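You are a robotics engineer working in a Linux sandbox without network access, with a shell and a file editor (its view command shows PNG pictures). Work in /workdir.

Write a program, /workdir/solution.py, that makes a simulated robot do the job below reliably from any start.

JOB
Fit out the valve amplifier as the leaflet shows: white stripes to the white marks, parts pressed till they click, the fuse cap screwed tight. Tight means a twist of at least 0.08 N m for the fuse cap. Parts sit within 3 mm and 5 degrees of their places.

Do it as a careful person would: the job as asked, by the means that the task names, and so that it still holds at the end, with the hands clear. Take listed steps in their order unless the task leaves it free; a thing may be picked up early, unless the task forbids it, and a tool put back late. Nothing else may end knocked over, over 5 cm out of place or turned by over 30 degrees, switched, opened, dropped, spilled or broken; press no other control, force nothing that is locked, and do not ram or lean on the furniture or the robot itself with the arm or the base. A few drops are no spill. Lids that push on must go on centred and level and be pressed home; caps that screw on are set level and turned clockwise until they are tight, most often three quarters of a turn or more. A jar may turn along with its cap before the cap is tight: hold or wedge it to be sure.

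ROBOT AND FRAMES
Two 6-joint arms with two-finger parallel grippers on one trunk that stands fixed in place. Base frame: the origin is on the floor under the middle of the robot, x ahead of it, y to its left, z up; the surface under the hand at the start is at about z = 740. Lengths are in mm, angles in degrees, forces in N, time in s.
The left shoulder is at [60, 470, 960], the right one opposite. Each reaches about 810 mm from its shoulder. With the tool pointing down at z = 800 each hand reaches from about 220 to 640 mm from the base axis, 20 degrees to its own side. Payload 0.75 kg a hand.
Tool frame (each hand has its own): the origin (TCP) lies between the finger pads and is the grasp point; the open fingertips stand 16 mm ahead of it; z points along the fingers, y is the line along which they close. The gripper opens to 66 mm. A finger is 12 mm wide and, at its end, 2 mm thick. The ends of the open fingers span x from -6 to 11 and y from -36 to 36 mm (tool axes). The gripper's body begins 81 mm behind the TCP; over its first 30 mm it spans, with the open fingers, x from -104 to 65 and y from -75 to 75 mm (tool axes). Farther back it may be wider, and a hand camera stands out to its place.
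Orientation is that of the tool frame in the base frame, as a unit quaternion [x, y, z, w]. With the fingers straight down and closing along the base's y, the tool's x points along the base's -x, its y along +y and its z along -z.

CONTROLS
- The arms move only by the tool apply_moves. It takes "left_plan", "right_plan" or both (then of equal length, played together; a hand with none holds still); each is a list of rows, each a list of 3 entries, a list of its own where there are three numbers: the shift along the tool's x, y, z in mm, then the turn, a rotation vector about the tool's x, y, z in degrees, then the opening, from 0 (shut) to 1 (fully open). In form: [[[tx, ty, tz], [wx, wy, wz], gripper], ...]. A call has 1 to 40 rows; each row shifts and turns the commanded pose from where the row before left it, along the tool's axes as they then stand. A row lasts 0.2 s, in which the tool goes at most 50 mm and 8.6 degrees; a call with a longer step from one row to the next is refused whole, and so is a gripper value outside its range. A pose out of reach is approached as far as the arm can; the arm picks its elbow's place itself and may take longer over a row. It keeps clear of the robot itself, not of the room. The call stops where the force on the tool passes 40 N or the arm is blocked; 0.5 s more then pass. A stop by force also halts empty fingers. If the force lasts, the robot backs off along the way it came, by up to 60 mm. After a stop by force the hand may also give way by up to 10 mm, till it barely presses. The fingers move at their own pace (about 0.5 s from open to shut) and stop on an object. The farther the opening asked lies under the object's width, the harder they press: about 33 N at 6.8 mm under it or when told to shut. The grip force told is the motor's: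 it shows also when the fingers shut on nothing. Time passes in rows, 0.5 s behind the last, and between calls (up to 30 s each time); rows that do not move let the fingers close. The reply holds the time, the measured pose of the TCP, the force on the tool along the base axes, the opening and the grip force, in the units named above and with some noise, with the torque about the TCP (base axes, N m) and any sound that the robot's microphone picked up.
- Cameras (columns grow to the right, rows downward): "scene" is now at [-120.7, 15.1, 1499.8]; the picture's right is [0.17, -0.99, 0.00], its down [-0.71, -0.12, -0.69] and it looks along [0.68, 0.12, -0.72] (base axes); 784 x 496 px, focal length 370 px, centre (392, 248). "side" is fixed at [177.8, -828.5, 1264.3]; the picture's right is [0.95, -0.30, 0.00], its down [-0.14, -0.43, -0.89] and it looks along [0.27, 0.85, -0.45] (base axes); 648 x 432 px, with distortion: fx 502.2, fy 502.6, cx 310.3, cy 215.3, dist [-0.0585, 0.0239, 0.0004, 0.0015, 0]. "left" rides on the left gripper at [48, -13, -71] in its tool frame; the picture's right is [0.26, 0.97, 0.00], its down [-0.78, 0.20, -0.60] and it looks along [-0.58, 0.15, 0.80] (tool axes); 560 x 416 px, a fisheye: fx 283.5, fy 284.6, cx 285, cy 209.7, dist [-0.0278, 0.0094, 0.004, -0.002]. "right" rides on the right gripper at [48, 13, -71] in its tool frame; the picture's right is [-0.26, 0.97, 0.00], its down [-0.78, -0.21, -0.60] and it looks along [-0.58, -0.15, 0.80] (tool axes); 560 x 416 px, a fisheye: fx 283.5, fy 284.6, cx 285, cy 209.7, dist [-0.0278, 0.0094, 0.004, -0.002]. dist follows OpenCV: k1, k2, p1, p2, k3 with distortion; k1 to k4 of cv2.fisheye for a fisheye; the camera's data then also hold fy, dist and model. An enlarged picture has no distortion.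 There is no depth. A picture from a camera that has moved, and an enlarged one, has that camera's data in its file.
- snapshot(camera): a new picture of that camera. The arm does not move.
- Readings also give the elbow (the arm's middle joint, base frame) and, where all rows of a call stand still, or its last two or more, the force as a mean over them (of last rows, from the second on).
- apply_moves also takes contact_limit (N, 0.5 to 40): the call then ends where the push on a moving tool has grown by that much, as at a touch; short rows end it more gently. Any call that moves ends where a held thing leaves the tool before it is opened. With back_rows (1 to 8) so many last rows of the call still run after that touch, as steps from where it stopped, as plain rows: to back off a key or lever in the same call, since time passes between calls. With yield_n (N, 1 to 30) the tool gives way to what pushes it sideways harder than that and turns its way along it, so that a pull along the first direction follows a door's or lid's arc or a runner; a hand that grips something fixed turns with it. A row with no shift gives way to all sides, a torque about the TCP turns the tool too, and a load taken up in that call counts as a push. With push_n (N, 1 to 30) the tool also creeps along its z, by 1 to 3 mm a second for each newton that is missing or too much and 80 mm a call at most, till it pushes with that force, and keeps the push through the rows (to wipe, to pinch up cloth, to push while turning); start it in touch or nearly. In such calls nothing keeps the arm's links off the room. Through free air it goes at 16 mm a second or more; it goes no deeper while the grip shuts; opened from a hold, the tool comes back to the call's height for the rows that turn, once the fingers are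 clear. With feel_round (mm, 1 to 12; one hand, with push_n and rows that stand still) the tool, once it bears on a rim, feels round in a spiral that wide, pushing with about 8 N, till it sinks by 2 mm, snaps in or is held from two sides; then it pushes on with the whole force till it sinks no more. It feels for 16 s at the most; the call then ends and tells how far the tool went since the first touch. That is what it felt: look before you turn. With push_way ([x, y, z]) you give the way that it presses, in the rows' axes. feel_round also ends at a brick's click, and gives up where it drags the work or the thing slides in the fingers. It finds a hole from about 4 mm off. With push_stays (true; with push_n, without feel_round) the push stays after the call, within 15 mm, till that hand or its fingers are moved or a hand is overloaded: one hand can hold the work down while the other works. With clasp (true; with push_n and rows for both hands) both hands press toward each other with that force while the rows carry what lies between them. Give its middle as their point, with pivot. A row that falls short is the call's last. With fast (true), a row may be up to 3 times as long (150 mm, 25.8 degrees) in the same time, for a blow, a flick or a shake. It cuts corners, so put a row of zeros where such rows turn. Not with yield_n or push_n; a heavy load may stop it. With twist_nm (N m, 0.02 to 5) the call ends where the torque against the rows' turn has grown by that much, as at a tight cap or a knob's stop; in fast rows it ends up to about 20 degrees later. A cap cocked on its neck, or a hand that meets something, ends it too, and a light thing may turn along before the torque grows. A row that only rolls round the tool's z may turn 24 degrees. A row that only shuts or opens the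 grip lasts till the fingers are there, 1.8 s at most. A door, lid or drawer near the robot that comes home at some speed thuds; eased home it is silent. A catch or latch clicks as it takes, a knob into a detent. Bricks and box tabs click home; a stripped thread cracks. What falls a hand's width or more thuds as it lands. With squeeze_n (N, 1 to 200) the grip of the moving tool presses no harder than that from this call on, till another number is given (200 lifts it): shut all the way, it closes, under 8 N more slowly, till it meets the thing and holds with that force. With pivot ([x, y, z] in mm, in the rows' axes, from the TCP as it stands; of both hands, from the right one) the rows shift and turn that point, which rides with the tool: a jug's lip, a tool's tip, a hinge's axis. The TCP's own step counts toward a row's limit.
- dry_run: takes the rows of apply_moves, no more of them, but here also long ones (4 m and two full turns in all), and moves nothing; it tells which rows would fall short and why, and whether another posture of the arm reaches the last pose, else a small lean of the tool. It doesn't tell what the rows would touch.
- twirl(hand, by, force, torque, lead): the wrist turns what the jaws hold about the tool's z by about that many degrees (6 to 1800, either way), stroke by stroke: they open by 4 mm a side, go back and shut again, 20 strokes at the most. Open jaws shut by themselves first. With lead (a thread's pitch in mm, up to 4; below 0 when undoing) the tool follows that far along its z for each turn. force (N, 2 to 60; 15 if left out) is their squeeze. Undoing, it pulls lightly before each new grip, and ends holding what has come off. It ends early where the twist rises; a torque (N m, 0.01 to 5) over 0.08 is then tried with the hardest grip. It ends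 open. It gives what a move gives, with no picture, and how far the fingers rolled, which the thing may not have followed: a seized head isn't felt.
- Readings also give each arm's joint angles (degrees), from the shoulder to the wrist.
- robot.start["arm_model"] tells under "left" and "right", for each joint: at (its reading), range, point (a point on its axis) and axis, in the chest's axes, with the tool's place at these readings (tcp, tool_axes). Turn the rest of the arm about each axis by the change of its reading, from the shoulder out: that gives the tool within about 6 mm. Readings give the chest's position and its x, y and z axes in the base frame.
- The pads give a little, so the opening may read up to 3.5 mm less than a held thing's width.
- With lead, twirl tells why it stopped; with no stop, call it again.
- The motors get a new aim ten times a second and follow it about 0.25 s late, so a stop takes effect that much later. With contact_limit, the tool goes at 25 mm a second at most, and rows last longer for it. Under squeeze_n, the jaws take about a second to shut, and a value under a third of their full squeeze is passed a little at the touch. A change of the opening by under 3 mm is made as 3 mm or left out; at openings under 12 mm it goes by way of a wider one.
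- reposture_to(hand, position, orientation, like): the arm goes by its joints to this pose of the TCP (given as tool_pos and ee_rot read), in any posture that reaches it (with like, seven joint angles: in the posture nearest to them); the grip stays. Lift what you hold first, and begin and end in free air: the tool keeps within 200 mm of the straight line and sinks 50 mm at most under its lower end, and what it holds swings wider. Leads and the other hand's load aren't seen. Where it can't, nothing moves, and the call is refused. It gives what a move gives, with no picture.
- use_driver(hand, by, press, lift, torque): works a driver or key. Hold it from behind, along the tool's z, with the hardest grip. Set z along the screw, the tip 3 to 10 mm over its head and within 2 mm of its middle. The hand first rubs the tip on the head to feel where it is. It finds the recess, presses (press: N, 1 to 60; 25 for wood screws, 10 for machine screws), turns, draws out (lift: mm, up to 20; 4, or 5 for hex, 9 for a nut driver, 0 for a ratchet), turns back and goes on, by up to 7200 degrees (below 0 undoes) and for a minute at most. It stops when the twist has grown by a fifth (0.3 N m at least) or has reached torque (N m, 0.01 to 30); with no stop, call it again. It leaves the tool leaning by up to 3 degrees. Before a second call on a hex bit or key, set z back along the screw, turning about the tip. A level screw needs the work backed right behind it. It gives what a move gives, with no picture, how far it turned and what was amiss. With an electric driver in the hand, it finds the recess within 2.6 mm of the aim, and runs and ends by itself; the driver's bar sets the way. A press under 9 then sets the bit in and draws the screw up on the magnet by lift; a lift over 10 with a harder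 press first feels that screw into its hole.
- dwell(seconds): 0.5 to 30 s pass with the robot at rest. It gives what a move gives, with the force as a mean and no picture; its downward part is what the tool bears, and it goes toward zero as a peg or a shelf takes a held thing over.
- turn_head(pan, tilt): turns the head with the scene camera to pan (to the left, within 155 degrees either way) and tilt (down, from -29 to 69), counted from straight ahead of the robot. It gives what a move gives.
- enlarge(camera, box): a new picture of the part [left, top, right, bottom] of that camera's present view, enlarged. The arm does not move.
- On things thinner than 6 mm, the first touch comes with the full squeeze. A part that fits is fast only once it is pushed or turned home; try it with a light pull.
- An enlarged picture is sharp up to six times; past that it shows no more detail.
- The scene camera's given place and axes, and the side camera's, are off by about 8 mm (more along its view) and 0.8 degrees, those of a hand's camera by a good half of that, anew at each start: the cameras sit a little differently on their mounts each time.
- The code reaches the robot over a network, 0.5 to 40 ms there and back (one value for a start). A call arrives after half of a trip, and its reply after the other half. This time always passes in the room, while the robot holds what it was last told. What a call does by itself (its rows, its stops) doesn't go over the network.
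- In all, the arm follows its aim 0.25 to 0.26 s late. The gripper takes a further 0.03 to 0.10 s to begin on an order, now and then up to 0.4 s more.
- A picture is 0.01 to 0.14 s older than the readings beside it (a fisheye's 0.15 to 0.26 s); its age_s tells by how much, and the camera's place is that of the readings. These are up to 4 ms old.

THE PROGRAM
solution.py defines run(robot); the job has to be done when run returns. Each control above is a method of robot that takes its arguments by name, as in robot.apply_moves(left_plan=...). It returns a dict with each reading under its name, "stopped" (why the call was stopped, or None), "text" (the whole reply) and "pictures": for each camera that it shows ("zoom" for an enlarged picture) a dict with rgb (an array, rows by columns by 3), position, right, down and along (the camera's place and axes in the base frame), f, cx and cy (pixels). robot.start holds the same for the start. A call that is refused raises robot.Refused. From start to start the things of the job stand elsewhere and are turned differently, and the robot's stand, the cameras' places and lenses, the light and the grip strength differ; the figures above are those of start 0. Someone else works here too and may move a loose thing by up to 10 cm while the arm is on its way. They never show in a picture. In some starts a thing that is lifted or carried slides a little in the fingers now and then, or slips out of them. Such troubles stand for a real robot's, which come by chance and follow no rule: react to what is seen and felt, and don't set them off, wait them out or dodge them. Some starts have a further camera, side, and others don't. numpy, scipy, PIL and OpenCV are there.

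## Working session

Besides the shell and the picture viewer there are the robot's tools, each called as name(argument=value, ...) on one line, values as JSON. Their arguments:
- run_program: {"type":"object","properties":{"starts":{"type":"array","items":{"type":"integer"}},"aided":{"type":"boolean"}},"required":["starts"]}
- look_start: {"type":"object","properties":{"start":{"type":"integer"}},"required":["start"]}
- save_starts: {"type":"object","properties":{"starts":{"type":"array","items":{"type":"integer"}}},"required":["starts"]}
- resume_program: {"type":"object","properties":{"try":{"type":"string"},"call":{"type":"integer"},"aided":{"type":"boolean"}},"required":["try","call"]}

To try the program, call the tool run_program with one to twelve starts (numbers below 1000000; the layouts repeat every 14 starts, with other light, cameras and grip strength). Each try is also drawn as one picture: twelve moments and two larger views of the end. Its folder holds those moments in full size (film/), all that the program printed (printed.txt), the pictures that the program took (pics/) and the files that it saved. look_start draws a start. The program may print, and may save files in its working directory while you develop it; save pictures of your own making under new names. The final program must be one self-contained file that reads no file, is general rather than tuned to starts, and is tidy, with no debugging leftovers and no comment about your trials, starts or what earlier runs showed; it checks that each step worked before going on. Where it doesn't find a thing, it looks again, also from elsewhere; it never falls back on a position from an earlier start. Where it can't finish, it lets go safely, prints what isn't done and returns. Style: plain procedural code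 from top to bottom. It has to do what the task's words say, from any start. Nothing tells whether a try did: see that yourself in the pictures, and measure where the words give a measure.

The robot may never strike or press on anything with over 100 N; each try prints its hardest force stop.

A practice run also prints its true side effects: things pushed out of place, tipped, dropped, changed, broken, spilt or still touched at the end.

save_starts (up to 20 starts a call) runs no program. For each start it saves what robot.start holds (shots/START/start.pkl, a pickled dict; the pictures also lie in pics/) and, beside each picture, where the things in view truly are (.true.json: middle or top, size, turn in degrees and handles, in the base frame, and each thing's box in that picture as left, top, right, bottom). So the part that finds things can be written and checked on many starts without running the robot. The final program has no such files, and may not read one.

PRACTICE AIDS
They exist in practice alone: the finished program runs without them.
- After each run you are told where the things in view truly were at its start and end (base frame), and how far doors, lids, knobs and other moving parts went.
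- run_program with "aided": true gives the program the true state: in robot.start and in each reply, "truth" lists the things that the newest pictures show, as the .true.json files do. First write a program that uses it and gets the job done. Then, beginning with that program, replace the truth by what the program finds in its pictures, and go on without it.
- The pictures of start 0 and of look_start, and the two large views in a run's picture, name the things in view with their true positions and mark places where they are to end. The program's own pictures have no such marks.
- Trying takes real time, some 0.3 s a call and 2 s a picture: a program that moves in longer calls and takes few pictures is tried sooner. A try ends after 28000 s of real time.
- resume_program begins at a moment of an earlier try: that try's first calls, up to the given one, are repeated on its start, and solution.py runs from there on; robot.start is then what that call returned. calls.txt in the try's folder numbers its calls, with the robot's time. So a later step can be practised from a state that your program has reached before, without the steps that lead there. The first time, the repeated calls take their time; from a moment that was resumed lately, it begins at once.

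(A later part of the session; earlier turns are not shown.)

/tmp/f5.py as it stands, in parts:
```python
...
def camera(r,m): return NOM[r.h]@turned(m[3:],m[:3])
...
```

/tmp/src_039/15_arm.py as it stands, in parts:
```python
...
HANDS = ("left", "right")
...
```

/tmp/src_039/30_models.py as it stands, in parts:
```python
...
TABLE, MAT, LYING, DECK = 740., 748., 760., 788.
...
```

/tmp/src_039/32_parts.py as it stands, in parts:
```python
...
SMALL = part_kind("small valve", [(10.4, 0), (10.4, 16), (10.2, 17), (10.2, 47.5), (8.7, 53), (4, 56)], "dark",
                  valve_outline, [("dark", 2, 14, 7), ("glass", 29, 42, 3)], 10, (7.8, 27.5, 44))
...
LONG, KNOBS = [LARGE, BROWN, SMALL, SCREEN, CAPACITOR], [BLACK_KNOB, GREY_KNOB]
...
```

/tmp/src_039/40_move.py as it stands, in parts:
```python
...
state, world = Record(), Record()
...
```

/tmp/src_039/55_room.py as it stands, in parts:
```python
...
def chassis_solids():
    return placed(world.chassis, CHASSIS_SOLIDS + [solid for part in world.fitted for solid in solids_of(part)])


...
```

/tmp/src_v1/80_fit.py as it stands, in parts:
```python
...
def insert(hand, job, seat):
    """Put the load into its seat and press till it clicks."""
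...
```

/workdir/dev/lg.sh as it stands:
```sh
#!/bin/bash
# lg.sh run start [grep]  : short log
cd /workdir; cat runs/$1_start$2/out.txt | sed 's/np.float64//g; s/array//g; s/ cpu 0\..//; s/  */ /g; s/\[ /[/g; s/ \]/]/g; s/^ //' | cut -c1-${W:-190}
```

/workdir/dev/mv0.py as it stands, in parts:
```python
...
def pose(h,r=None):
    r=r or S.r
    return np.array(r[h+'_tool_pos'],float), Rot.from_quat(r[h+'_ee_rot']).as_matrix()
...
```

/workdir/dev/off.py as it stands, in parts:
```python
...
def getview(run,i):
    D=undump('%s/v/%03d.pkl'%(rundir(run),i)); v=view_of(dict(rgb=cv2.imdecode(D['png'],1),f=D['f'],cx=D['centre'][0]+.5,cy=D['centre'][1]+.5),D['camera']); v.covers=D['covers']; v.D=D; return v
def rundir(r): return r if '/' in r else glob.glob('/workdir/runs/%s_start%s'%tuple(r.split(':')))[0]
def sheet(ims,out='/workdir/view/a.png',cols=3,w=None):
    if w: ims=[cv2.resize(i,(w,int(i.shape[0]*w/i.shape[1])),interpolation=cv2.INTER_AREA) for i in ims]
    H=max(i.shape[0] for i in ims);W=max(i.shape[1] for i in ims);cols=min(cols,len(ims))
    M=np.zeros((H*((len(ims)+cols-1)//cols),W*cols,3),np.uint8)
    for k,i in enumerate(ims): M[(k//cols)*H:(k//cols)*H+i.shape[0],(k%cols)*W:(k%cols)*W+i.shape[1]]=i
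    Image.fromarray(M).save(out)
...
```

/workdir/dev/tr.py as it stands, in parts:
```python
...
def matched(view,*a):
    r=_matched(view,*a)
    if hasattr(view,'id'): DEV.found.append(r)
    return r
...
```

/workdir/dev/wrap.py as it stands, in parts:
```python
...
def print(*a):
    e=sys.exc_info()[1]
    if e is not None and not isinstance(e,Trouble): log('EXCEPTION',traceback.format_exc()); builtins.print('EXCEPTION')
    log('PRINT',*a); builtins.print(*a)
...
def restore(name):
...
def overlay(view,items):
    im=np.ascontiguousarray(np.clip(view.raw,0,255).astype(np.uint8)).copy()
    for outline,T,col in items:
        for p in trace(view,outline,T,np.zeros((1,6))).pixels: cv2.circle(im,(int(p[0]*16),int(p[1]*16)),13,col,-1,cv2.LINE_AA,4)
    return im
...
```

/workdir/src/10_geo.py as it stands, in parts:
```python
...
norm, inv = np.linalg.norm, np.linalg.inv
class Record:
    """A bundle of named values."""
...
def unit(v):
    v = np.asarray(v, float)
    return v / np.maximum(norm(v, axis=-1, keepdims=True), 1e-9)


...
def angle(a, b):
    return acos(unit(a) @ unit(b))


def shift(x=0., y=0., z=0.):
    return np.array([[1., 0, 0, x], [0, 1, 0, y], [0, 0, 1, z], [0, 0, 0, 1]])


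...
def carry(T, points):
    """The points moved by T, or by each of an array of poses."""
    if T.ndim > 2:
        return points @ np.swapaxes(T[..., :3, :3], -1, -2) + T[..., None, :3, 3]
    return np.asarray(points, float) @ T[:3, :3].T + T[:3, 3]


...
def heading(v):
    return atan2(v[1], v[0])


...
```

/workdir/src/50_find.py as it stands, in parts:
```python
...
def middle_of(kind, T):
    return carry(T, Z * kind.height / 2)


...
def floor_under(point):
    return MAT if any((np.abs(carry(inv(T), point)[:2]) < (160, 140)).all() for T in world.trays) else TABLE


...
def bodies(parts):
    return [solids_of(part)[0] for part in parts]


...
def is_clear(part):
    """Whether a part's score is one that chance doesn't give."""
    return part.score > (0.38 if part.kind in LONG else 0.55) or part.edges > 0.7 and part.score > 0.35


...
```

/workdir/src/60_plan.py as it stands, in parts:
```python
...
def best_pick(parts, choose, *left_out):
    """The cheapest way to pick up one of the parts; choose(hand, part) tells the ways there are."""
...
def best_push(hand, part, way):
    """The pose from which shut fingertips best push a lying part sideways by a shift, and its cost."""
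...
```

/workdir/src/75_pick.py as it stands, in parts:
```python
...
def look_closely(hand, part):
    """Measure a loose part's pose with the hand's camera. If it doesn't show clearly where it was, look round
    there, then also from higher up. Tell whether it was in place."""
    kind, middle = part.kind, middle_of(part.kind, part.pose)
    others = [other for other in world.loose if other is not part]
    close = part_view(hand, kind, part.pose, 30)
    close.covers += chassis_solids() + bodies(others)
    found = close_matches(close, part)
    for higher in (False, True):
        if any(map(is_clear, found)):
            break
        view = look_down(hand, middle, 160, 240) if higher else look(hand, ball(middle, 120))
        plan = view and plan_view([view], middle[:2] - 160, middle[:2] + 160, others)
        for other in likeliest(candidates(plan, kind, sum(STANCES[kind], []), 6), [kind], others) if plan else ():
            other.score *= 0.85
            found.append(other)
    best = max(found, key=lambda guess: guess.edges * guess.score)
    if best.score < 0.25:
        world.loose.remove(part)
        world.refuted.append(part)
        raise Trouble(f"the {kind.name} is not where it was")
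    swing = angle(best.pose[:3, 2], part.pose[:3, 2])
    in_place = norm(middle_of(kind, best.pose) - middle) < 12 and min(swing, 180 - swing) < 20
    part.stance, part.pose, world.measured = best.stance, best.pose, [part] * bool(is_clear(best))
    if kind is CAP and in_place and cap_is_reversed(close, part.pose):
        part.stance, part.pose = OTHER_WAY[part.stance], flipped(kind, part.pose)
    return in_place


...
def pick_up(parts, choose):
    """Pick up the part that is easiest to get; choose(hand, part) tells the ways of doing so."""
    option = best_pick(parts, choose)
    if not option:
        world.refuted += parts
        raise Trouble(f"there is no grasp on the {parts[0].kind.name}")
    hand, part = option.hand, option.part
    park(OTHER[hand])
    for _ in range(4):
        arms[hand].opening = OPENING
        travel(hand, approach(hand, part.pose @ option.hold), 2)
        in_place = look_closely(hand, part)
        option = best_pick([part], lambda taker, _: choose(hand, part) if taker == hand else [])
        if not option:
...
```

```bash
cd /workdir; cat src/32_parts.py src/40_move.py src/45_look.py
```

```text
# ---------------------------------------------------------------------------------------------
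# The parts. A part's frame: the middle of its foot, z up its axis, its white stripe towards -y.
# ---------------------------------------------------------------------------------------------
def end_edge(eye, radius, z, upward, outside, rim=1., crease=0., step=2.5):
    """The edge of a drum's upper (1) or lower (-1) end: where it is the outline, and where a crease."""
    rows = round_edge((0, 0, z), radius, step=step)
    near = (rows[:, :2] * (eye - rows[:, :3])[:, :2]).sum(1) > 0
    face_seen = (eye[2] - z) * upward > 0
    outline = near != face_seen
    rows[outline, 6:9] = outside * (Z * upward + (unit(rows[outline, :3] * [1, 1, 0]) if face_seen else 0))
    rows[:, 9] = np.where(outline, rim, crease * face_seen)
    return rows[rows[:, 9] > 0]


def drum_edges(eye, radius, z0, z1, outside=0, weight=1., creases=(0, 0), bevel=0.):
    return [flank_edges(eye, (0, 0), (radius, z0 + 1), (radius, z1 - 1), outside, weight, 2.5),
            end_edge(eye, radius - bevel, z0, -1, outside, weight, creases[0]),
            end_edge(eye, radius - bevel, z1, 1, outside, weight, creases[1])]


def band_edges(eye, radius, z0, z1, step=2.5):
    rows = np.vstack([round_edge((0, 0, z), radius, 0, upward, 1.5, step) for z, upward in ((z0, 1), (z1, -1))])
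    return rows[(unit(rows[:, :2]) * unit(eye - rows[:, :3])[:, :2]).sum(1) > 0.25]


def valve_outline(kind, eye):
    (radius, _), (_, neck), *glass = kind.profile
    rows = drum_edges(eye, radius, 0, neck, int(kind.colour == "dark"), 1.5, bevel=0.4)
    rows += [flank_edges(eye, (0, 0), a, b, 0, 0.8, 2.5) for a, b in zip(glass, glass[1:])]
    rows.append(end_edge(eye, *glass[-1], 1, 0, 0.5))
    rows += [round_edge((0, 0, z), kind.mica[0], weight=0.3, step=2.5) for z in kind.mica[1:]]
    return rows


def capacitor_outline(kind, eye):
    return drum_edges(eye, kind.radius, 0, kind.height, bevel=0.8) + [band_edges(eye, kind.radius, 8, 11)]


def screen_outline(kind, eye):
    return drum_edges(eye, kind.radius, 0, kind.height, creases=(1, 1))


def knob_outline(kind, eye):
    dark = int(kind.colour == "dark")
    foot, rim = kind.radius - np.array((0, 0.2) if kind is CAP else (0.3, 1))
    rows = [flank_edges(eye, (0, 0), (foot, 1), (kind.radius, kind.height - 1.5), dark, 1, 2.5),
            end_edge(eye, foot, 0, -1, dark, 1, 0.7), end_edge(eye, rim, kind.height, 1, dark, 1, 0.7)]
    if eye[2] < 0:
        rows.append(round_edge((0, 0, 0), 9.6 if kind is CAP else 3.6, 1, step=1.5))
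    if eye[2] > kind.height and kind is not CAP:
        z = kind.height + 0.4
        rows += [line_edge((1.1 * s, -1.8, z), (1.1 * s, -rim, z), -s * X, 1.5, 1) for s in (-1, 1)]
        rows += [line_edge((-0.7, -r, z), (0.7, -r, z), s * Y, 1.5, 0.5) for r, s in ((1.8, -1), (rim, 1))]
    return rows


def fuse_outline(kind, eye):
    """Its caps mirror what is round them, and so show less well than its white body."""
    return [flank_edges(eye, (0, 0), (3, 6.5), (3, 25.5), -1, 1, 1.5), band_edges(eye, 3, 6, 26, 1),
            *[flank_edges(eye, (0, 0), (3, z), (3, z + 5), 0, 0.5, 1.5) for z in (0.5, 26.5)],
            end_edge(eye, 2.8, 32, 1, 0, 0.5, 0.5, 1), end_edge(eye, 2.8, 0, -1, 0, 0.5, 0.5, 1)]


def cover_outline(kind, eye):
    half, middle, rows = np.array([29, 35, kind.height / 2]), Z * kind.height / 2, []
    for axis, a, b in ((0, 1, 2), (1, 2, 0), (2, 0, 1)):
        for sa, sb in itertools.product((-1, 1), repeat=2):
            u, v, w = np.eye(3)[a] * sa, np.eye(3)[b] * sb, np.eye(3)[axis]
            corner = middle + half * (u + v)
            faces = [n for n in (u, v) if (eye - corner) @ n > 0]
            if faces:
                outward = faces[0] * (half @ np.abs(faces[0])) - half * (u + v)
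                rows.append(line_edge(corner - w * (half - 2), corner + w * (half - 2),
                                      -outward * (len(faces) == 1), 1 if len(faces) == 1 else 0.4))
    return rows


def part_kind(name, profile, colour, edges, paint, pins=0, mica=None):
    """profile: the radius at rising heights; paint: rows of colour, height from, height to, half width."""
    radius, height = max(r for r, _ in profile), profile[-1][1]
    kind = Record(name=name, profile=profile, colour=colour, paint=paint, pins=pins, mica=mica,
                  radius=radius, height=height)
    kind.outline = lambda eye: np.vstack(edges(kind, eye))
    kind.solids = [hull(np.vstack([ring_points(r, z, 12) for r, z in profile]))]
    kind.solids += [drum(0.72 * profile[0][0], -pins, 0)] if pins else []
    return kind


def drum_kind(name, radius, height, colour, edges, more_paint=()):
    return part_kind(name, [(radius, 0), (radius, height)], colour, edges,
                     [(colour, 3, height - 3, 0.7 * radius), *more_paint])


LARGE = part_kind("large valve", [(15, 0), (15, 22), (13.4, 23), (21, 62), (19.7, 72.5), (13.3, 84), (12.6, 93),
                                  (8, 98.5), (4, 100)], "dark", valve_outline,
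                  [("dark", 3, 19, 10), ("glass", 38, 72, 4)], 14, (11, 33.3, 78.3))
BROWN = part_kind("brown-based valve", [(15, 0), (15, 22), (14.4, 23), (14.4, 69), (11.6, 76), (6, 79.5)], "rust",
                  valve_outline, [("rust", 3, 19, 10), ("glass", 37, 61, 4)], 14, (11, 34, 62.8))
SMALL = part_kind("small valve", [(10.4, 0), (10.4, 16), (10.2, 17), (10.2, 47.5), (8.7, 53), (4, 56)], "dark",
                  valve_outline, [("dark", 2, 14, 7), ("glass", 29, 42, 3)], 10, (7.8, 27.5, 44))
CAPACITOR = drum_kind("capacitor", 15, 60, "blue", capacitor_outline)
SCREEN = drum_kind("screen", 18, 76, "grey", screen_outline, [("shaded", 12, 64, 9)])
GREY_KNOB = drum_kind("grey knob", 12.5, 18, "grey", knob_outline)
BLACK_KNOB = drum_kind("black knob", 17, 18, "dark", knob_outline)
CAP = drum_kind("fuse cap", 13, 25, "yellow", knob_outline)
FUSE = part_kind("fuse", [(3, 0), (3, 32)], "grey", fuse_outline, [("grey", 13, 23, 1)])
COVER = drum_kind("transformer cover", 29, 56, "dark", cover_outline)
COVER.solids = [block((-29, 29), (-35, 35), (0, 56))]
for _kind in (LARGE, BROWN, SMALL, CAPACITOR, SCREEN, GREY_KNOB, BLACK_KNOB, CAP, FUSE, COVER):
    _kind.points = np.vstack([skin(solid, 12) for solid in _kind.solids])
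LONG, KNOBS = [LARGE, BROWN, SMALL, SCREEN, CAPACITOR], [BLACK_KNOB, GREY_KNOB]
STANCES = {COVER: (["standing"], []), FUSE: ([], ["lying", "standing"]), **dict.fromkeys(LONG, (["lying", "standing"], [])),
           **dict.fromkeys(KNOBS + [CAP], (["standing"], ["inverted", "lying"]))}       # the usual ones, the odd ones
SEARCH_ORDER = [COVER, CAPACITOR, CAP, BLACK_KNOB, BROWN, LARGE, SCREEN, SMALL, GREY_KNOB, FUSE]

STANDS = [(90.5, y, 18.2, 12.6, 16) for y in (-80, 0, 80)] + [(-4.2, y, 13.2, 8.7, 12) for y in (-70, 70)]
FUSE_STAND = [(-4.2, 85, 8.2, 4.4, 10)]     # x, y, outer and inner radius, height
RIM = 4
TRAY_SOLIDS = [block((-160, 160), (-140, 140), (-8, 0))] + [
    solid for s in (-1, 1) for solid in (block((s * 154, s * 160), (-140, 140), (0, RIM)),
                                         block((-160, 160), (s * 134, s * 140), (0, RIM)))]


def stand_edges(x, y, outer, inner, height, step=3.):
    return np.vstack([round_edge((x, y, height), radius, outside, 0, 2, step) for radius, outside in ((outer, -1), (inner, 1))])


def tray_edges(stands):
    """In the frame of the middle of a tray's mat, with x along its longer sides."""
    rows = [stand_edges(*stand) for stand in stands]
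    for s, (inset, brighter) in itertools.product((-1, 1), ((0, -1), (6, 1))):
        x, y = s * (160 - inset), s * (140 - inset)
        rows += [line_edge((x, -130, RIM), (x, 130, RIM), s * brighter * X, step=8),
                 line_edge((-150, y, RIM), (150, y, RIM), s * brighter * Y, step=8)]
    return np.vstack(rows)


# ---------------------------------------------------------------------------------------------
# Moving. Joint angles and poses are true ones (readings plus the calibrated offsets); the
# motors' aims run ahead of them by what friction, sag and a wanted push take up.
# ---------------------------------------------------------------------------------------------
state, world = Record(), Record()


class Trouble(Exception):
    """A step did not work."""


def note(reply):
    """Keep what a reply tells about the arms."""
    state.reading = reply
    state.heard += "".join(line for line in reply["text"].splitlines() if line.startswith("heard"))
    for hand, arm in arms.items():
        q = np.delete(np.array(reply[hand + "_joint angles"], float), 2)
        miss = reply[hand + "_tool_pos"] - forward(hand, q)[:3, 3]
        slopes = np.radians(1000 * jacobian(hand, q)[:, :3])
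        arm.motors = q + slopes @ np.linalg.solve(slopes.T @ slopes + 4 * np.eye(3), miss)
        arm.width = reply[hand + "_gripper_width"]
    return reply


def true_joints(hand, motors, offsets):
    load = shoulder_load(hand, motors)
    return motors + offsets[:6] + [0, offsets[6] * (load - 6), 0, 0, 0, 0]


def joints(hand):
    return true_joints(hand, arms[hand].motors, arms[hand].offsets)


def tool(hand):
    return forward(hand, joints(hand))


def reset_aim(hand):
    """Set the motors' aim to where the arm stands."""
    arm = arms[hand]
    arm.aim, arm.way = forward(hand, arm.motors + lead(hand, arm.motors, 0)), np.zeros(6)
    try:
        note(state.robot.reposture_to(hand=hand, position=arm.aim[:3, 3].tolist(),
                                      orientation=Rotation.from_matrix(arm.aim[:3, :3]).as_quat().tolist(),
                                      like=np.insert(arm.motors, 2, 0).tolist()))
    except state.robot.Refused:
        arm.aim = forward(hand, arm.motors)


def rows_to(arm, aim):
    """Rows from the arm's present aim to a new one, rounded as the robot rounds them."""
    start, rows = arm.aim, []
    step = inv(start) @ aim
    count = int(max(norm(step[:3, 3]) / 49, norm(turn_of(step)) / 8.5)) + 1
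    for i in range(count):
        step = inv(arm.aim) @ between(start, aim, (i + 1) / count)
        slide, turn = np.round(step[:3, 3], 1), np.round(turn_of(step), 2)
        arm.aim = arm.aim @ turned(turn, slide)
        rows.append([slide.tolist(), turn.tolist(), arm.opening / OPENING])
    return rows


def rows_along(hand, path, pushes=None):
    """Rows that take the joints along the path; pushes (rows of N m) are for the motors to add."""
    arm, rows = arms[hand], []
    last = joints(hand)
    for i, q in enumerate(path):
        arm.way = np.where(np.abs(q - last) > 0.02, np.sign(q - last), arm.way)
        motors = 2 * q - true_joints(hand, q, arm.offsets)
        motors += lead(hand, motors, arm.way) + arm.trim[(arm.way > 0).astype(int), range(6)]
        if pushes is not None:
            motors += pushes[i] / STIFFNESS
        rows += rows_to(arm, forward(hand, np.clip(motors, LOWEST + [1, 1, 1, 1, -9, 1], HIGHEST - 0.5)))
        last = q
    return rows


def play(plans, rest=1, **options):
    """Send the hands' rows, with so many rows of rest behind them; tell whether they ended at a twist."""
    length = max(len(rows) for rows in plans.values()) + rest
    for hand, rows in plans.items():
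        rows += [[[0, 0, 0], [0, 0, 0], arms[hand].opening / OPENING]] * (length - len(rows))
    for first in range(0, length, 40):
        reply = note(state.robot.apply_moves(**{hand + "_plan": rows[first:first + 40]
                                                for hand, rows in plans.items()}, **options))
        for hand in plans:
            if reply["stopped"] or f"{hand} hand out of reach" in reply["text"]:
                reset_aim(hand)
        if reply["stopped"]:
            if "torque grew" in reply["stopped"]:
                return True
            raise Trouble(f"a move was stopped ({reply['stopped']})")
    return False


def follow(paths, rest=1):
    """Move through free air along the hands' paths, and learn from where the joints come to rest."""
    before = {hand: joints(hand) for hand in paths}
    play({hand: rows_along(hand, path) for hand, path in paths.items()}, rest)
    for hand, path in paths.items():
        arm, short = arms[hand], path[-1] - joints(hand)
        moved = np.abs(path[-1] - before[hand]) > 0.03
        if rest and np.abs(short).max() < 2.5:
            arm.trim *= 1 if np.abs(path[-1] - before[hand]).max() < 15 else 0.6
            arm.trim[(arm.way > 0).astype(int), range(6)] += 0.5 * short * moved
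            arm.trim = np.clip(arm.trim, -0.8, 0.8)


def paced(hand, corners, speed=40., spin=7.5):
    """Joint angles, one a row, along straight pieces in joint space, easing off at the end."""
    fine = np.vstack([np.linspace(a, b, int(np.abs(b - a).max() / 3) + 2)[:-1]
                      for a, b in zip(corners, corners[1:])] + [corners[-1]])
    poses = [forward(hand, q) for q in fine]
    steps = [inv(a) @ b for a, b in zip(poses, poses[1:])]
    rows = np.cumsum([0] + [max(norm(s[:3, 3]) / speed, norm(turn_of(s)) / spin, 1e-6) for s in steps])
    marks = np.linspace(0, rows[-1], int(rows[-1]) + 2)[1:]
    if rows[-1] > 2:
        marks = np.r_[0.4, np.linspace(0.4, rows[-1] - 0.3, int(rows[-1]) + 1)[1:], rows[-1]]
    return np.column_stack([np.interp(marks, rows, fine[:, j]) for j in range(6)])


def line(hand, A, B, step):
    """Joint angles along the straight way of the tool from A to B."""
    count = int(max(norm(B[:3, 3] - A[:3, 3]) / step, norm(turn_of(inv(A) @ B)) / 6)) + 1
    path = posture(hand, np.array([between(A, B, (i + 1) / count) for i in range(count)]), 0.5)
    if np.isnan(path).any() or np.abs(np.diff(path, axis=0)).max(initial=0) > 60:
        raise Trouble("a place is out of reach")
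    return path


def straight(hand, T, step=12., rest=1):
    """Move the tool straight to T, by so many millimetres a row."""
    follow({hand: line(hand, tool(hand), T, step)}, rest)


def settle_at(hand, T, point=(0, 0, 0), within=0.8, tries=5):
    """Correct the tool's pose till a point of it is that near its place (its height matters less)."""
    for _ in range(tries):
        now = tool(hand)
        if norm((carry(now, point) - carry(T, point)) * [1, 1, 0.5]) < within and norm(turn_of(inv(now) @ T)) < 1:
            break
        straight(hand, T)


def grip(hand, opening, squeeze=200):
    arms[hand].opening = float(np.clip(opening, 0, OPENING))
    play({hand: []}, 1, squeeze_n=squeeze)
    return arms[hand].width


# ---------------------------------------------------------------------------------------------
# Looking, and calibrating the arms and cameras on the chassis and the fingers
# ---------------------------------------------------------------------------------------------
def told_pose(picture):
    u, _, vt = np.linalg.svd(np.column_stack([picture["right"], picture["down"], picture["along"]]))
    return frame(picture["position"], u @ vt)


def camera_pose(camera):
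    return state.head if camera == "scene" else tool(camera) @ arms[camera].mount


def hand_solids(hand, T, width):
    return placed(T, PALM[hand] + finger_solids(width))


def look(camera, points):
    """An enlarged picture that takes in the points."""
    lens = state.lenses[camera]
    q = carry(inv(camera_pose(camera)), points)
    if camera == "scene":
        flat = q[:, :2] / np.maximum(q[:, 2:], 1)
    else:
        off_axis = np.arctan2(norm(q[:, :2], axis=1), q[:, 2])[:, None]
        flat = unit(q[:, :2]) * off_axis * (1 + lens["dist"][0] * off_axis ** 2)
    size = np.array(lens["rgb"].shape[1::-1])
    pixels = np.clip(flat * lens["f"] + [lens["cx"], lens["cy"]], 0, size)
    shape = size if camera == "scene" else np.array([400, 400])
    half = shape / 2 * np.clip((np.ptp(pixels, axis=0) / shape).max(), 1 / 6, 1)
    middle = np.clip((pixels.min(0) + pixels.max(0)) / 2, half, size - half)
    box = np.round(np.r_[middle - half, middle + half]).astype(int).tolist()
    picture = state.robot.enlarge(camera=camera, box=box)["pictures"]["zoom"]
    view = view_of({**picture, "rgb": np.float32(picture["rgb"] * state.gains[camera])}, camera_pose(camera))
    for hand, arm in arms.items():
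        solids = hand_solids(hand, tool(hand), arm.width)
        view.covers += solids[-4:] if hand == camera else solids + forearm_solids(hand, joints(hand))
    view.robot = list(view.covers)
    return view


def forearm_solids(hand, q):
    frames = links(hand, q)
    return placed(frames[2] @ ry(90), [FOREARM_SOLID]) + placed(frames[1], [UPPER_ARM_SOLID])


FOREARM_SOLID, UPPER_ARM_SOLID = drum(38, -30, FOREARM + 30), drum(45, 0, UPPER_ARM)


def ball(centre, radius):
    return centre + radius * np.vstack([np.eye(3), -np.eye(3)])


def camera_sighting(view, outline, T, slide, swing, tries):
    """The camera's pose in the frame of a known thing that is about at T, with weights for it."""
    scale = np.array([slide] * 3 + [swing] * 3)
    found = fit([view], outline, T, freedom(view.camera, scale[:3], scale[3:]), tries)
    again = fit([view], outline, found.pose, freedom(view.camera, 3 * scale[:3], 3 * scale[3:]), 0)
    doubt = again.spread * np.outer(3 * scale, 3 * scale) + np.diag([0.3] * 3 + [0.08] * 3) ** 2
    return Record(camera=inv(again.pose) @ view.camera, score=again.score, support=again.support,
                  weights=np.linalg.cholesky(np.linalg.inv(doubt)).T)


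def table_colour(view, chassis):
    """The colour of the bare table in a view of the chassis: a grey half as bright as the sockets' white tops."""
    tops = carry(chassis, np.vstack([ring_points(r - 3, h, 12, (x, y)) for x, y, r, h, _ in SOCKETS]))
    white = np.percentile(sample(view.rgb, project(view, tops)), 70, axis=0)
    shades = view.rgb[::6, ::6].reshape(-1, 3) / white + 0.001
    greys = shades[(shades.max(1) < 1.3 * shades.min(1)) & (np.abs(shades[:, 1] - 0.52) < 0.17)]
    return 0.52 * white * np.median(np.vstack([greys / greys[:, 1:2], np.ones(3)]), 0)


def solve_calibration():
    """The joints' offsets, the cameras' mounts and the chassis' place that agree best with the sightings."""
    spread = np.r_[np.tile([1.2, 1, 1, 3, 2.5, 2.5, 0.06, 3.5, 3.5, 6, 0.45, 0.45, 0.45], 2), 30, 30, 5]

    def unpack(x):
        x = x * spread
        mounts = {hand: MOUNT[hand] @ turned(x[13 * i + 10:13 * i + 13], x[13 * i + 7:13 * i + 10])
                  for i, hand in enumerate(HANDS)}
        return dict(zip(HANDS, (x[:7], x[13:20]))), mounts, state.first_chassis @ turned([0, 0, x[28]], [*x[26:28], 0])

    def misfit(x):
        offsets, mounts, chassis = unpack(x)
        rows = [x]
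        for hand, motors, seen in state.sightings:
            camera = mounts[hand]
            if motors is not None:
                camera = inv(chassis) @ forward(hand, true_joints(hand, motors, offsets[hand])) @ camera
            miss = inv(seen.camera) @ camera
            rows.append(seen.weights @ np.r_[miss[:3, 3], turn_of(miss)])
        return np.concatenate(rows)

    result = least_squares(misfit, state.calibration, loss="soft_l1", f_scale=2, ftol=1e-4)
    state.calibration = result.x
    offsets, mounts, world.chassis = unpack(result.x)
    for hand, arm in arms.items():
        arm.offsets, arm.mount = offsets[hand], mounts[hand]
    return norm(result.fun[len(spread):].reshape(-1, 6), axis=1)
```

```bash
cd /workdir; export OMP_NUM_THREADS=1 OPENBLAS_NUM_THREADS=1; cat > /tmp/a.py <<'E'
exec(open('/workdir/dev/off.py').read())
ims=[]
for run,i,ck in (('043:265',45,117),('043:237',53,155),('043:251',66,214)):
    restore(rundir(run)+'/ck%04d.pkl'%ck); v=getview(run,i)
    p=[p for p in v.D['loose'] if p.kind is SMALL and p.pose[0,3]>712][0]
    v.covers+=chassis_solids()
    out=[]
    for cov in (0,1):
        if cov: v.covers+=world.tray_solids
        for rise in (3,1.5):
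            m=matched(v,SMALL,'lying',p.pose,5,6,rise)
            out.append(m); print(run,cov,rise,middle_of(SMALL,p.pose).round(1),middle_of(SMALL,m.pose).round(1),round(m.edges,2),round(m.score,2),'tilt',round(angle(m.pose[:3,2],Z),1), 'eye',v.camera[:3,3].round())
    ims.append(overlay(v,[(SMALL.outline,out[0].pose,(255,255,0)),(SMALL.outline,out[2].pose,(0,255,255))]))
sheet(ims,w=520)
E
python /tmp/a.py; for s in 237 265 251; do W=200 sh dev/lg.sh 043 $s | grep -a "FAR" | head -3; done
```

```text
043:265 0 3 [729.6 289.8 748.8] [735.8 284.8 741.9] 0.6 0.54 tilt 88.1 eye [644. 353. 879.]
043:265 0 1.5 [729.6 289.8 748.8] [734.4 286.  744.2] 0.48 0.42 tilt 88.9 eye [644. 353. 879.]
043:265 1 3 [729.6 289.8 748.8] [731.4 288.  747.2] 0.67 0.65 tilt 91.0 eye [644. 353. 879.]
043:265 1 1.5 [729.6 289.8 748.8] [731.1 288.2 747.6] 0.67 0.65 tilt 91.1 eye [644. 353. 879.]
043:237 0 3 [736.8 289.8 748.4] [732.1 290.8 745.7] 0.68 0.66 tilt 90.4 eye [662. 246. 874.]
043:237 0 1.5 [736.8 289.8 748.4] [731.8 290.5 746.3] 0.67 0.65 tilt 90.1 eye [662. 246. 874.]
043:237 1 3 [736.8 289.8 748.4] [730.5 289.6 747.3] 0.76 0.7 tilt 92.2 eye [662. 246. 874.]
043:237 1 1.5 [736.8 289.8 748.4] [730.4 289.5 747.4] 0.75 0.69 tilt 92.2 eye [662. 246. 874.]
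043:251 0 3 [729.7 289.4 749.3] [731.5 289.8 749.1] 0.74 0.64 tilt 91.6 eye [660. 267. 908.]
043:251 0 1.5 [729.7 289.4 749.3] [731.5 289.8 749.1] 0.74 0.64 tilt 91.6 eye [660. 267. 908.]
043:251 1 3 [729.7 289.4 749.3] [731.1 289.7 749.6] 0.72 0.65 tilt 91.7 eye [660. 267. 908.]
043:251 1 1.5 [729.7 289.4 749.3] [731.1 289.7 749.6] 0.72 0.65 tilt 91.7 eye [660. 267. 908.]
224.9 #139 FAR small valve [745.9 312.9 748.2] [([686.0, 171.0, 750.0], -89, 91), ([731.0, 294.0, 750.0], -178, 91)]
249.9 #156 FAR small valve [732.1 290.8 745.7] [([686.0, 171.0, 750.0], -89, 91), ([731.0, 294.0, 750.0], -178, 91)]
272.4 #166 FAR small valve [732.1 290.8 745.7] [([686.0, 171.0, 750.0], -89, 91), ([731.0, 294.0, 750.0], -178, 91)]
211.1 #118 FAR small valve [735.8 284.8 741.9] [([686.0, 171.0, 750.0], -89, 91), ([731.0, 294.0, 750.0], -178, 91)]
217.2 #129 FAR small valve [735.8 284.8 741.9] [([686.0, 171.0, 750.0], -89, 91), ([731.0, 294.0, 750.0], -178, 91)]
239.1 #139 FAR small valve [735.8 284.8 741.9] [([686.0, 171.0, 750.0], -89, 91), ([731.0, 294.0, 750.0], -178, 91)]
317.8 #215 FAR small valve [744.6 288.4 748.9] [([686.0, 171.0, 750.0], -89, 91), ([743.0, 292.0, 750.0], -175, 91)]
364.8 #234 FAR small valve [681.9 171.2 749.6] [([686.0, 171.0, 750.0], -89, 91), ([495.0, 317.0, 758.0], -153, 91)]
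```

```bash
cd /workdir; export OMP_NUM_THREADS=1 OPENBLAS_NUM_THREADS=1; cat > /tmp/b.py <<'E'
exec(open('/workdir/dev/off.py').read())
for run,i,ck in (('043:265',45,117),('043:237',53,155),('043:251',66,214)):
    restore(rundir(run)+'/ck%04d.pkl'%ck); v=getview(run,i)
    p=[p for p in v.D['loose'] if p.kind is SMALL and p.pose[0,3]>712][0]
    v.covers+=chassis_solids()+world.tray_solids
    m=matched(v,SMALL,'lying',p.pose,5,6,3)
    part=[p for p in world.loose if p.kind is SMALL and p.pose[0,3]>712][0]
    print(run,'tray',world.trays[0][:3,3].round(1),heading(world.trays[0][:3,0]).round(1), 'in tray frame', carry(inv(world.trays[0]),middle_of(SMALL,m.pose)).round(1))
    for dz in (0,1,2,3):
        part.pose=shift(z=dz)@m.pose
        o=best_pick([part],picks_across)
        res=[]
        for distance in (12,-12,24,-24):
            way = distance * unit(np.cross(Z, part.pose[:3, 2]))
            rolled = Record(**{**vars(part), "pose": shift(*way) @ part.pose})
            freed = best_pick([rolled], picks_across, part)
            res.append((way[:2].round(),freed and round(freed.cost,1), round(min(best_push(hand, part, way)[1] for hand in HANDS),1)))
        print('  dz',dz,middle_of(SMALL,part.pose).round(1),o and round(o.cost,1),res)
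E
time python /tmp/b.py; W=220 sh dev/lg.sh 043 251 | grep -a -n -i "roll\|trouble\|FAR\|SLOPE\|pick" | tail -30
```

```text
043:265 tray [557.8 385.1 748. ] 0.1 in tray frame [173.4 -97.4  -0.8]
  dz 0 [731.4 288.  747.2] None [(array([12., -0.]), np.float64(24.7), np.float64(17.0)), (array([-12.,   0.]), None, inf), (array([24., -0.]), np.float64(30.1), np.float64(18.7)), (array([-24.,   0.]), None, inf)]
  dz 1 [731.4 288.  748.2] 35.6 [(array([12., -0.]), np.float64(20.6), np.float64(11.1)), (array([-12.,   0.]), None, inf), (array([24., -0.]), np.float64(24.6), np.float64(11.8)), (array([-24.,   0.]), None, inf)]
  dz 2 [731.4 288.  749.2] 30.1 [(array([12., -0.]), np.float64(17.8), np.float64(5.9)), (array([-12.,   0.]), None, inf), (array([24., -0.]), np.float64(21.6), np.float64(7.7)), (array([-24.,   0.]), None, inf)]
  dz 3 [731.4 288.  750.2] 25.8 [(array([12., -0.]), np.float64(15.1), np.float64(4.6)), (array([-12.,   0.]), None, inf), (array([24., -0.]), np.float64(18.6), np.float64(4.7)), (array([-24.,   0.]), np.float64(35.2), inf)]
043:237 tray [558.2 384.6 748. ] 0.1 in tray frame [172.2 -95.2  -0.7]
  dz 0 [730.5 289.6 747.3] None [(array([12., -0.]), np.float64(23.9), np.float64(18.0)), (array([-12.,   0.]), None, inf), (array([24., -0.]), np.float64(26.5), np.float64(19.9)), (array([-24.,   0.]), None, inf)]
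  dz 1 [730.5 289.6 748.3] 39.2 [(array([12., -0.]), np.float64(20.6), np.float64(14.0)), (array([-12.,   0.]), None, inf), (array([24., -0.]), np.float64(22.7), np.float64(14.9)), (array([-24.,   0.]), None, inf)]
  dz 2 [730.5 289.6 749.3] 33.7 [(array([12., -0.]), np.float64(17.9), np.float64(5.8)), (array([-12.,   0.]), None, inf), (array([24., -0.]), np.float64(18.6), np.float64(5.9)), (array([-24.,   0.]), np.float64(37.7), inf)]
  dz 3 [730.5 289.6 750.3] 28.4 [(array([12., -0.]), np.float64(15.1), np.float64(4.6)), (array([-12.,   0.]), np.float64(37.8), inf), (array([24., -0.]), np.float64(15.8), np.float64(4.7)), (array([-24.,   0.]), np.float64(32.2), np.float64(48.4))]
043:251 tray [558.5 384.8 748. ] 0.1 in tray frame [172.5 -95.4   1.6]
  dz 0 [731.1 289.7 749.6] 33.2 [(array([12.,  0.]), np.float64(17.3), np.float64(5.6)), (array([-12.,  -0.]), None, inf), (array([24.,  0.]), np.float64(18.2), np.float64(5.9)), (array([-24.,  -0.]), np.float64(36.9), inf)]
  dz 1 [731.1 289.7 750.6] 28.1 [(array([12.,  0.]), np.float64(14.5), np.float64(4.5)), (array([-12.,  -0.]), np.float64(36.9), inf), (array([24.,  0.]), np.float64(15.4), np.float64(4.7)), (array([-24.,  -0.]), np.float64(31.3), np.float64(44.2))]
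  dz 2 [731.1 289.7 751.6] 25.3 [(array([12.,  0.]), np.float64(11.5), np.float64(3.0)), (array([-12.,  -0.]), np.float64(31.4), inf), (array([24.,  0.]), np.float64(12.7), np.float64(3.1)), (array([-24.,  -0.]), np.float64(25.8), np.float64(36.0))]
  dz 3 [731.1 289.7 752.6] 22.6 [(array([12.,  0.]), np.float64(9.0), np.float64(2.9)), (array([-12.,  -0.]), np.float64(25.9), np.float64(50.3)), (array([24.,  0.]), np.float64(9.1), np.float64(3.1)), (array([-24.,  -0.]), np.float64(21.2), np.float64(30.9))]
58:176.3 #84 pick_up [] ('transformer cover', 'right', 'z40 t-30 turn-0', 'cost 5.3', True, ([558.4, -380.3, 746.4]), 'q', ([12. , 26.7, 106.9, -15.3, 17.3, 22.2]))
146:317.8 #214 roll_aside [] [12. -0.1 0.] cpu 18.0
148:317.8 #214 CHECKPOINT far
149:317.8 #215 FAR small valve [744.6 288.4 748.9] [([686.0, 171.0, 750.0], -89, 91), ([743.0, 292.0, 750.0], -175, 91)]
152:353.5 #227 pick_up [] ('small valve', 'left', 'z17 t100 turn-57', 'cost 17.7', False, ([741.5, 315.5, 750.3]), 'q', ([13.8, 65.3, 39.8, 0.3, 41.3, 102.8])) cpu 1.1
153:353.5 #227 SLOPE 32.99 cost 17.71
158:364.8 #233 CHECKPOINT far
159:364.8 #234 FAR small valve [681.9 171.2 749.6] [([686.0, 171.0, 750.0], -89, 91), ([495.0, 317.0, 758.0], -153, 91)]
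162:377.3 #241 pick_up [] ('small valve', 'left', 'z20 t40 turn-90', 'cost 11.3', False, ([710.7, 172. , 750.]), 'q', ([32.8, 62.3, 53.6, -55.2, 32.4, 74.8])) cpu 1.1
163:377.3 #241 SLOPE 0.00 cost 11.34
real	0m39.339s
user	0m38.361s
sys	0m0.938s
```

```bash
cd /workdir; export OMP_NUM_THREADS=1 OPENBLAS_NUM_THREADS=1; cp -r src /tmp/src_043; cat > /tmp/e.py <<'E'
import sys; sys.path.insert(0,'/workdir/dev'); from sub import *
p='/workdir/src/75_pick.py'
sub(p,"""    close.covers += chassis_solids() + bodies(others)
    found = close_matches""","""    close.covers += chassis_solids() + bodies(others) + world.tray_solids * (floor_under(middle) == TABLE)
    found = close_matches""")
sub(p,"""    part.stance, part.pose, world.measured = best.stance, best.pose, [part] * bool(is_clear(best))
""","""    part.stance, part.pose, world.measured = best.stance, best.pose, [part] * bool(is_clear(best))
    if kind in LONG and part.stance == "lying":     # it can't lie deeper than its floor
        middle = middle_of(kind, part.pose)
        part.pose = shift(z=np.clip(floor_under(middle) + 0.95 * kind.radius - 1 - middle[2], 0, 3)) @ part.pose
""")
sub(p,"""    if not option:
        world.refuted += parts
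""","""    if not option:
        world.refuted, world.measured = world.refuted + parts, []
""")
E
python /tmp/e.py; sh dev/build.sh dev/tr.py dev/far.py
```

```text
2902 solution.py
Traceback (most recent call last):
  File "/tmp/e.py", line 3, in <module>
    sub(p,"""    close.covers += chassis_solids() + bodies(others)
    ~~~^^^^^^^^^^^^^^^^^^^^^^^^^^^^^^^^^^^^^^^^^^^^^^^^^^^^^^^^^^^
        found = close_matches""","""    close.covers += chassis_solids() + bodies(others) + world.tray_solids * (floor_under(middle) == TABLE)
        ^^^^^^^^^^^^^^^^^^^^^^^^^^^^^^^^^^^^^^^^^^^^^^^^^^^^^^^^^^^^^^^^^^^^^^^^^^^^^^^^^^^^^^^^^^^^^^^^^^^^^^^^^^^^^^^^^^^^^^^^^^^^^^^^^^^^^^
        found = close_matches""")
        ^^^^^^^^^^^^^^^^^^^^^^^^^
  File "/workdir/dev/sub.py", line 2, in sub
    p='/workdir/'+p; s=open(p).read(); assert a in s,(p,a); assert s.count(a)==1,('many',p,a); open(p,'w').write(s.replace(a,b))
                       ~~~~^^^
FileNotFoundError: [Errno 2] No such file or directory: '/workdir//workdir/src/75_pick.py'
```

```bash
cd /workdir; export OMP_NUM_THREADS=1 OPENBLAS_NUM_THREADS=1; sed -i "s#p='/workdir/src/75_pick.py'#p='src/75_pick.py'#" /tmp/e.py; python /tmp/e.py && sh dev/build.sh dev/tr.py dev/far.py; grep -n "floor_under(middle) == TABLE" solution.py; python - <<'E'
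for L in (13,7,1,5,4): print(L,[s for s in range(210,300) if s%14==L])
E
```

```text
2905 solution.py
2029:    close.covers += chassis_solids() + bodies(others) + world.tray_solids * (floor_under(middle) == TABLE)
13 [223, 237, 251, 265, 279, 293]
7 [217, 231, 245, 259, 273, 287]
1 [211, 225, 239, 253, 267, 281, 295]
5 [215, 229, 243, 257, 271, 285, 299]
4 [214, 228, 242, 256, 270, 284, 298]
```

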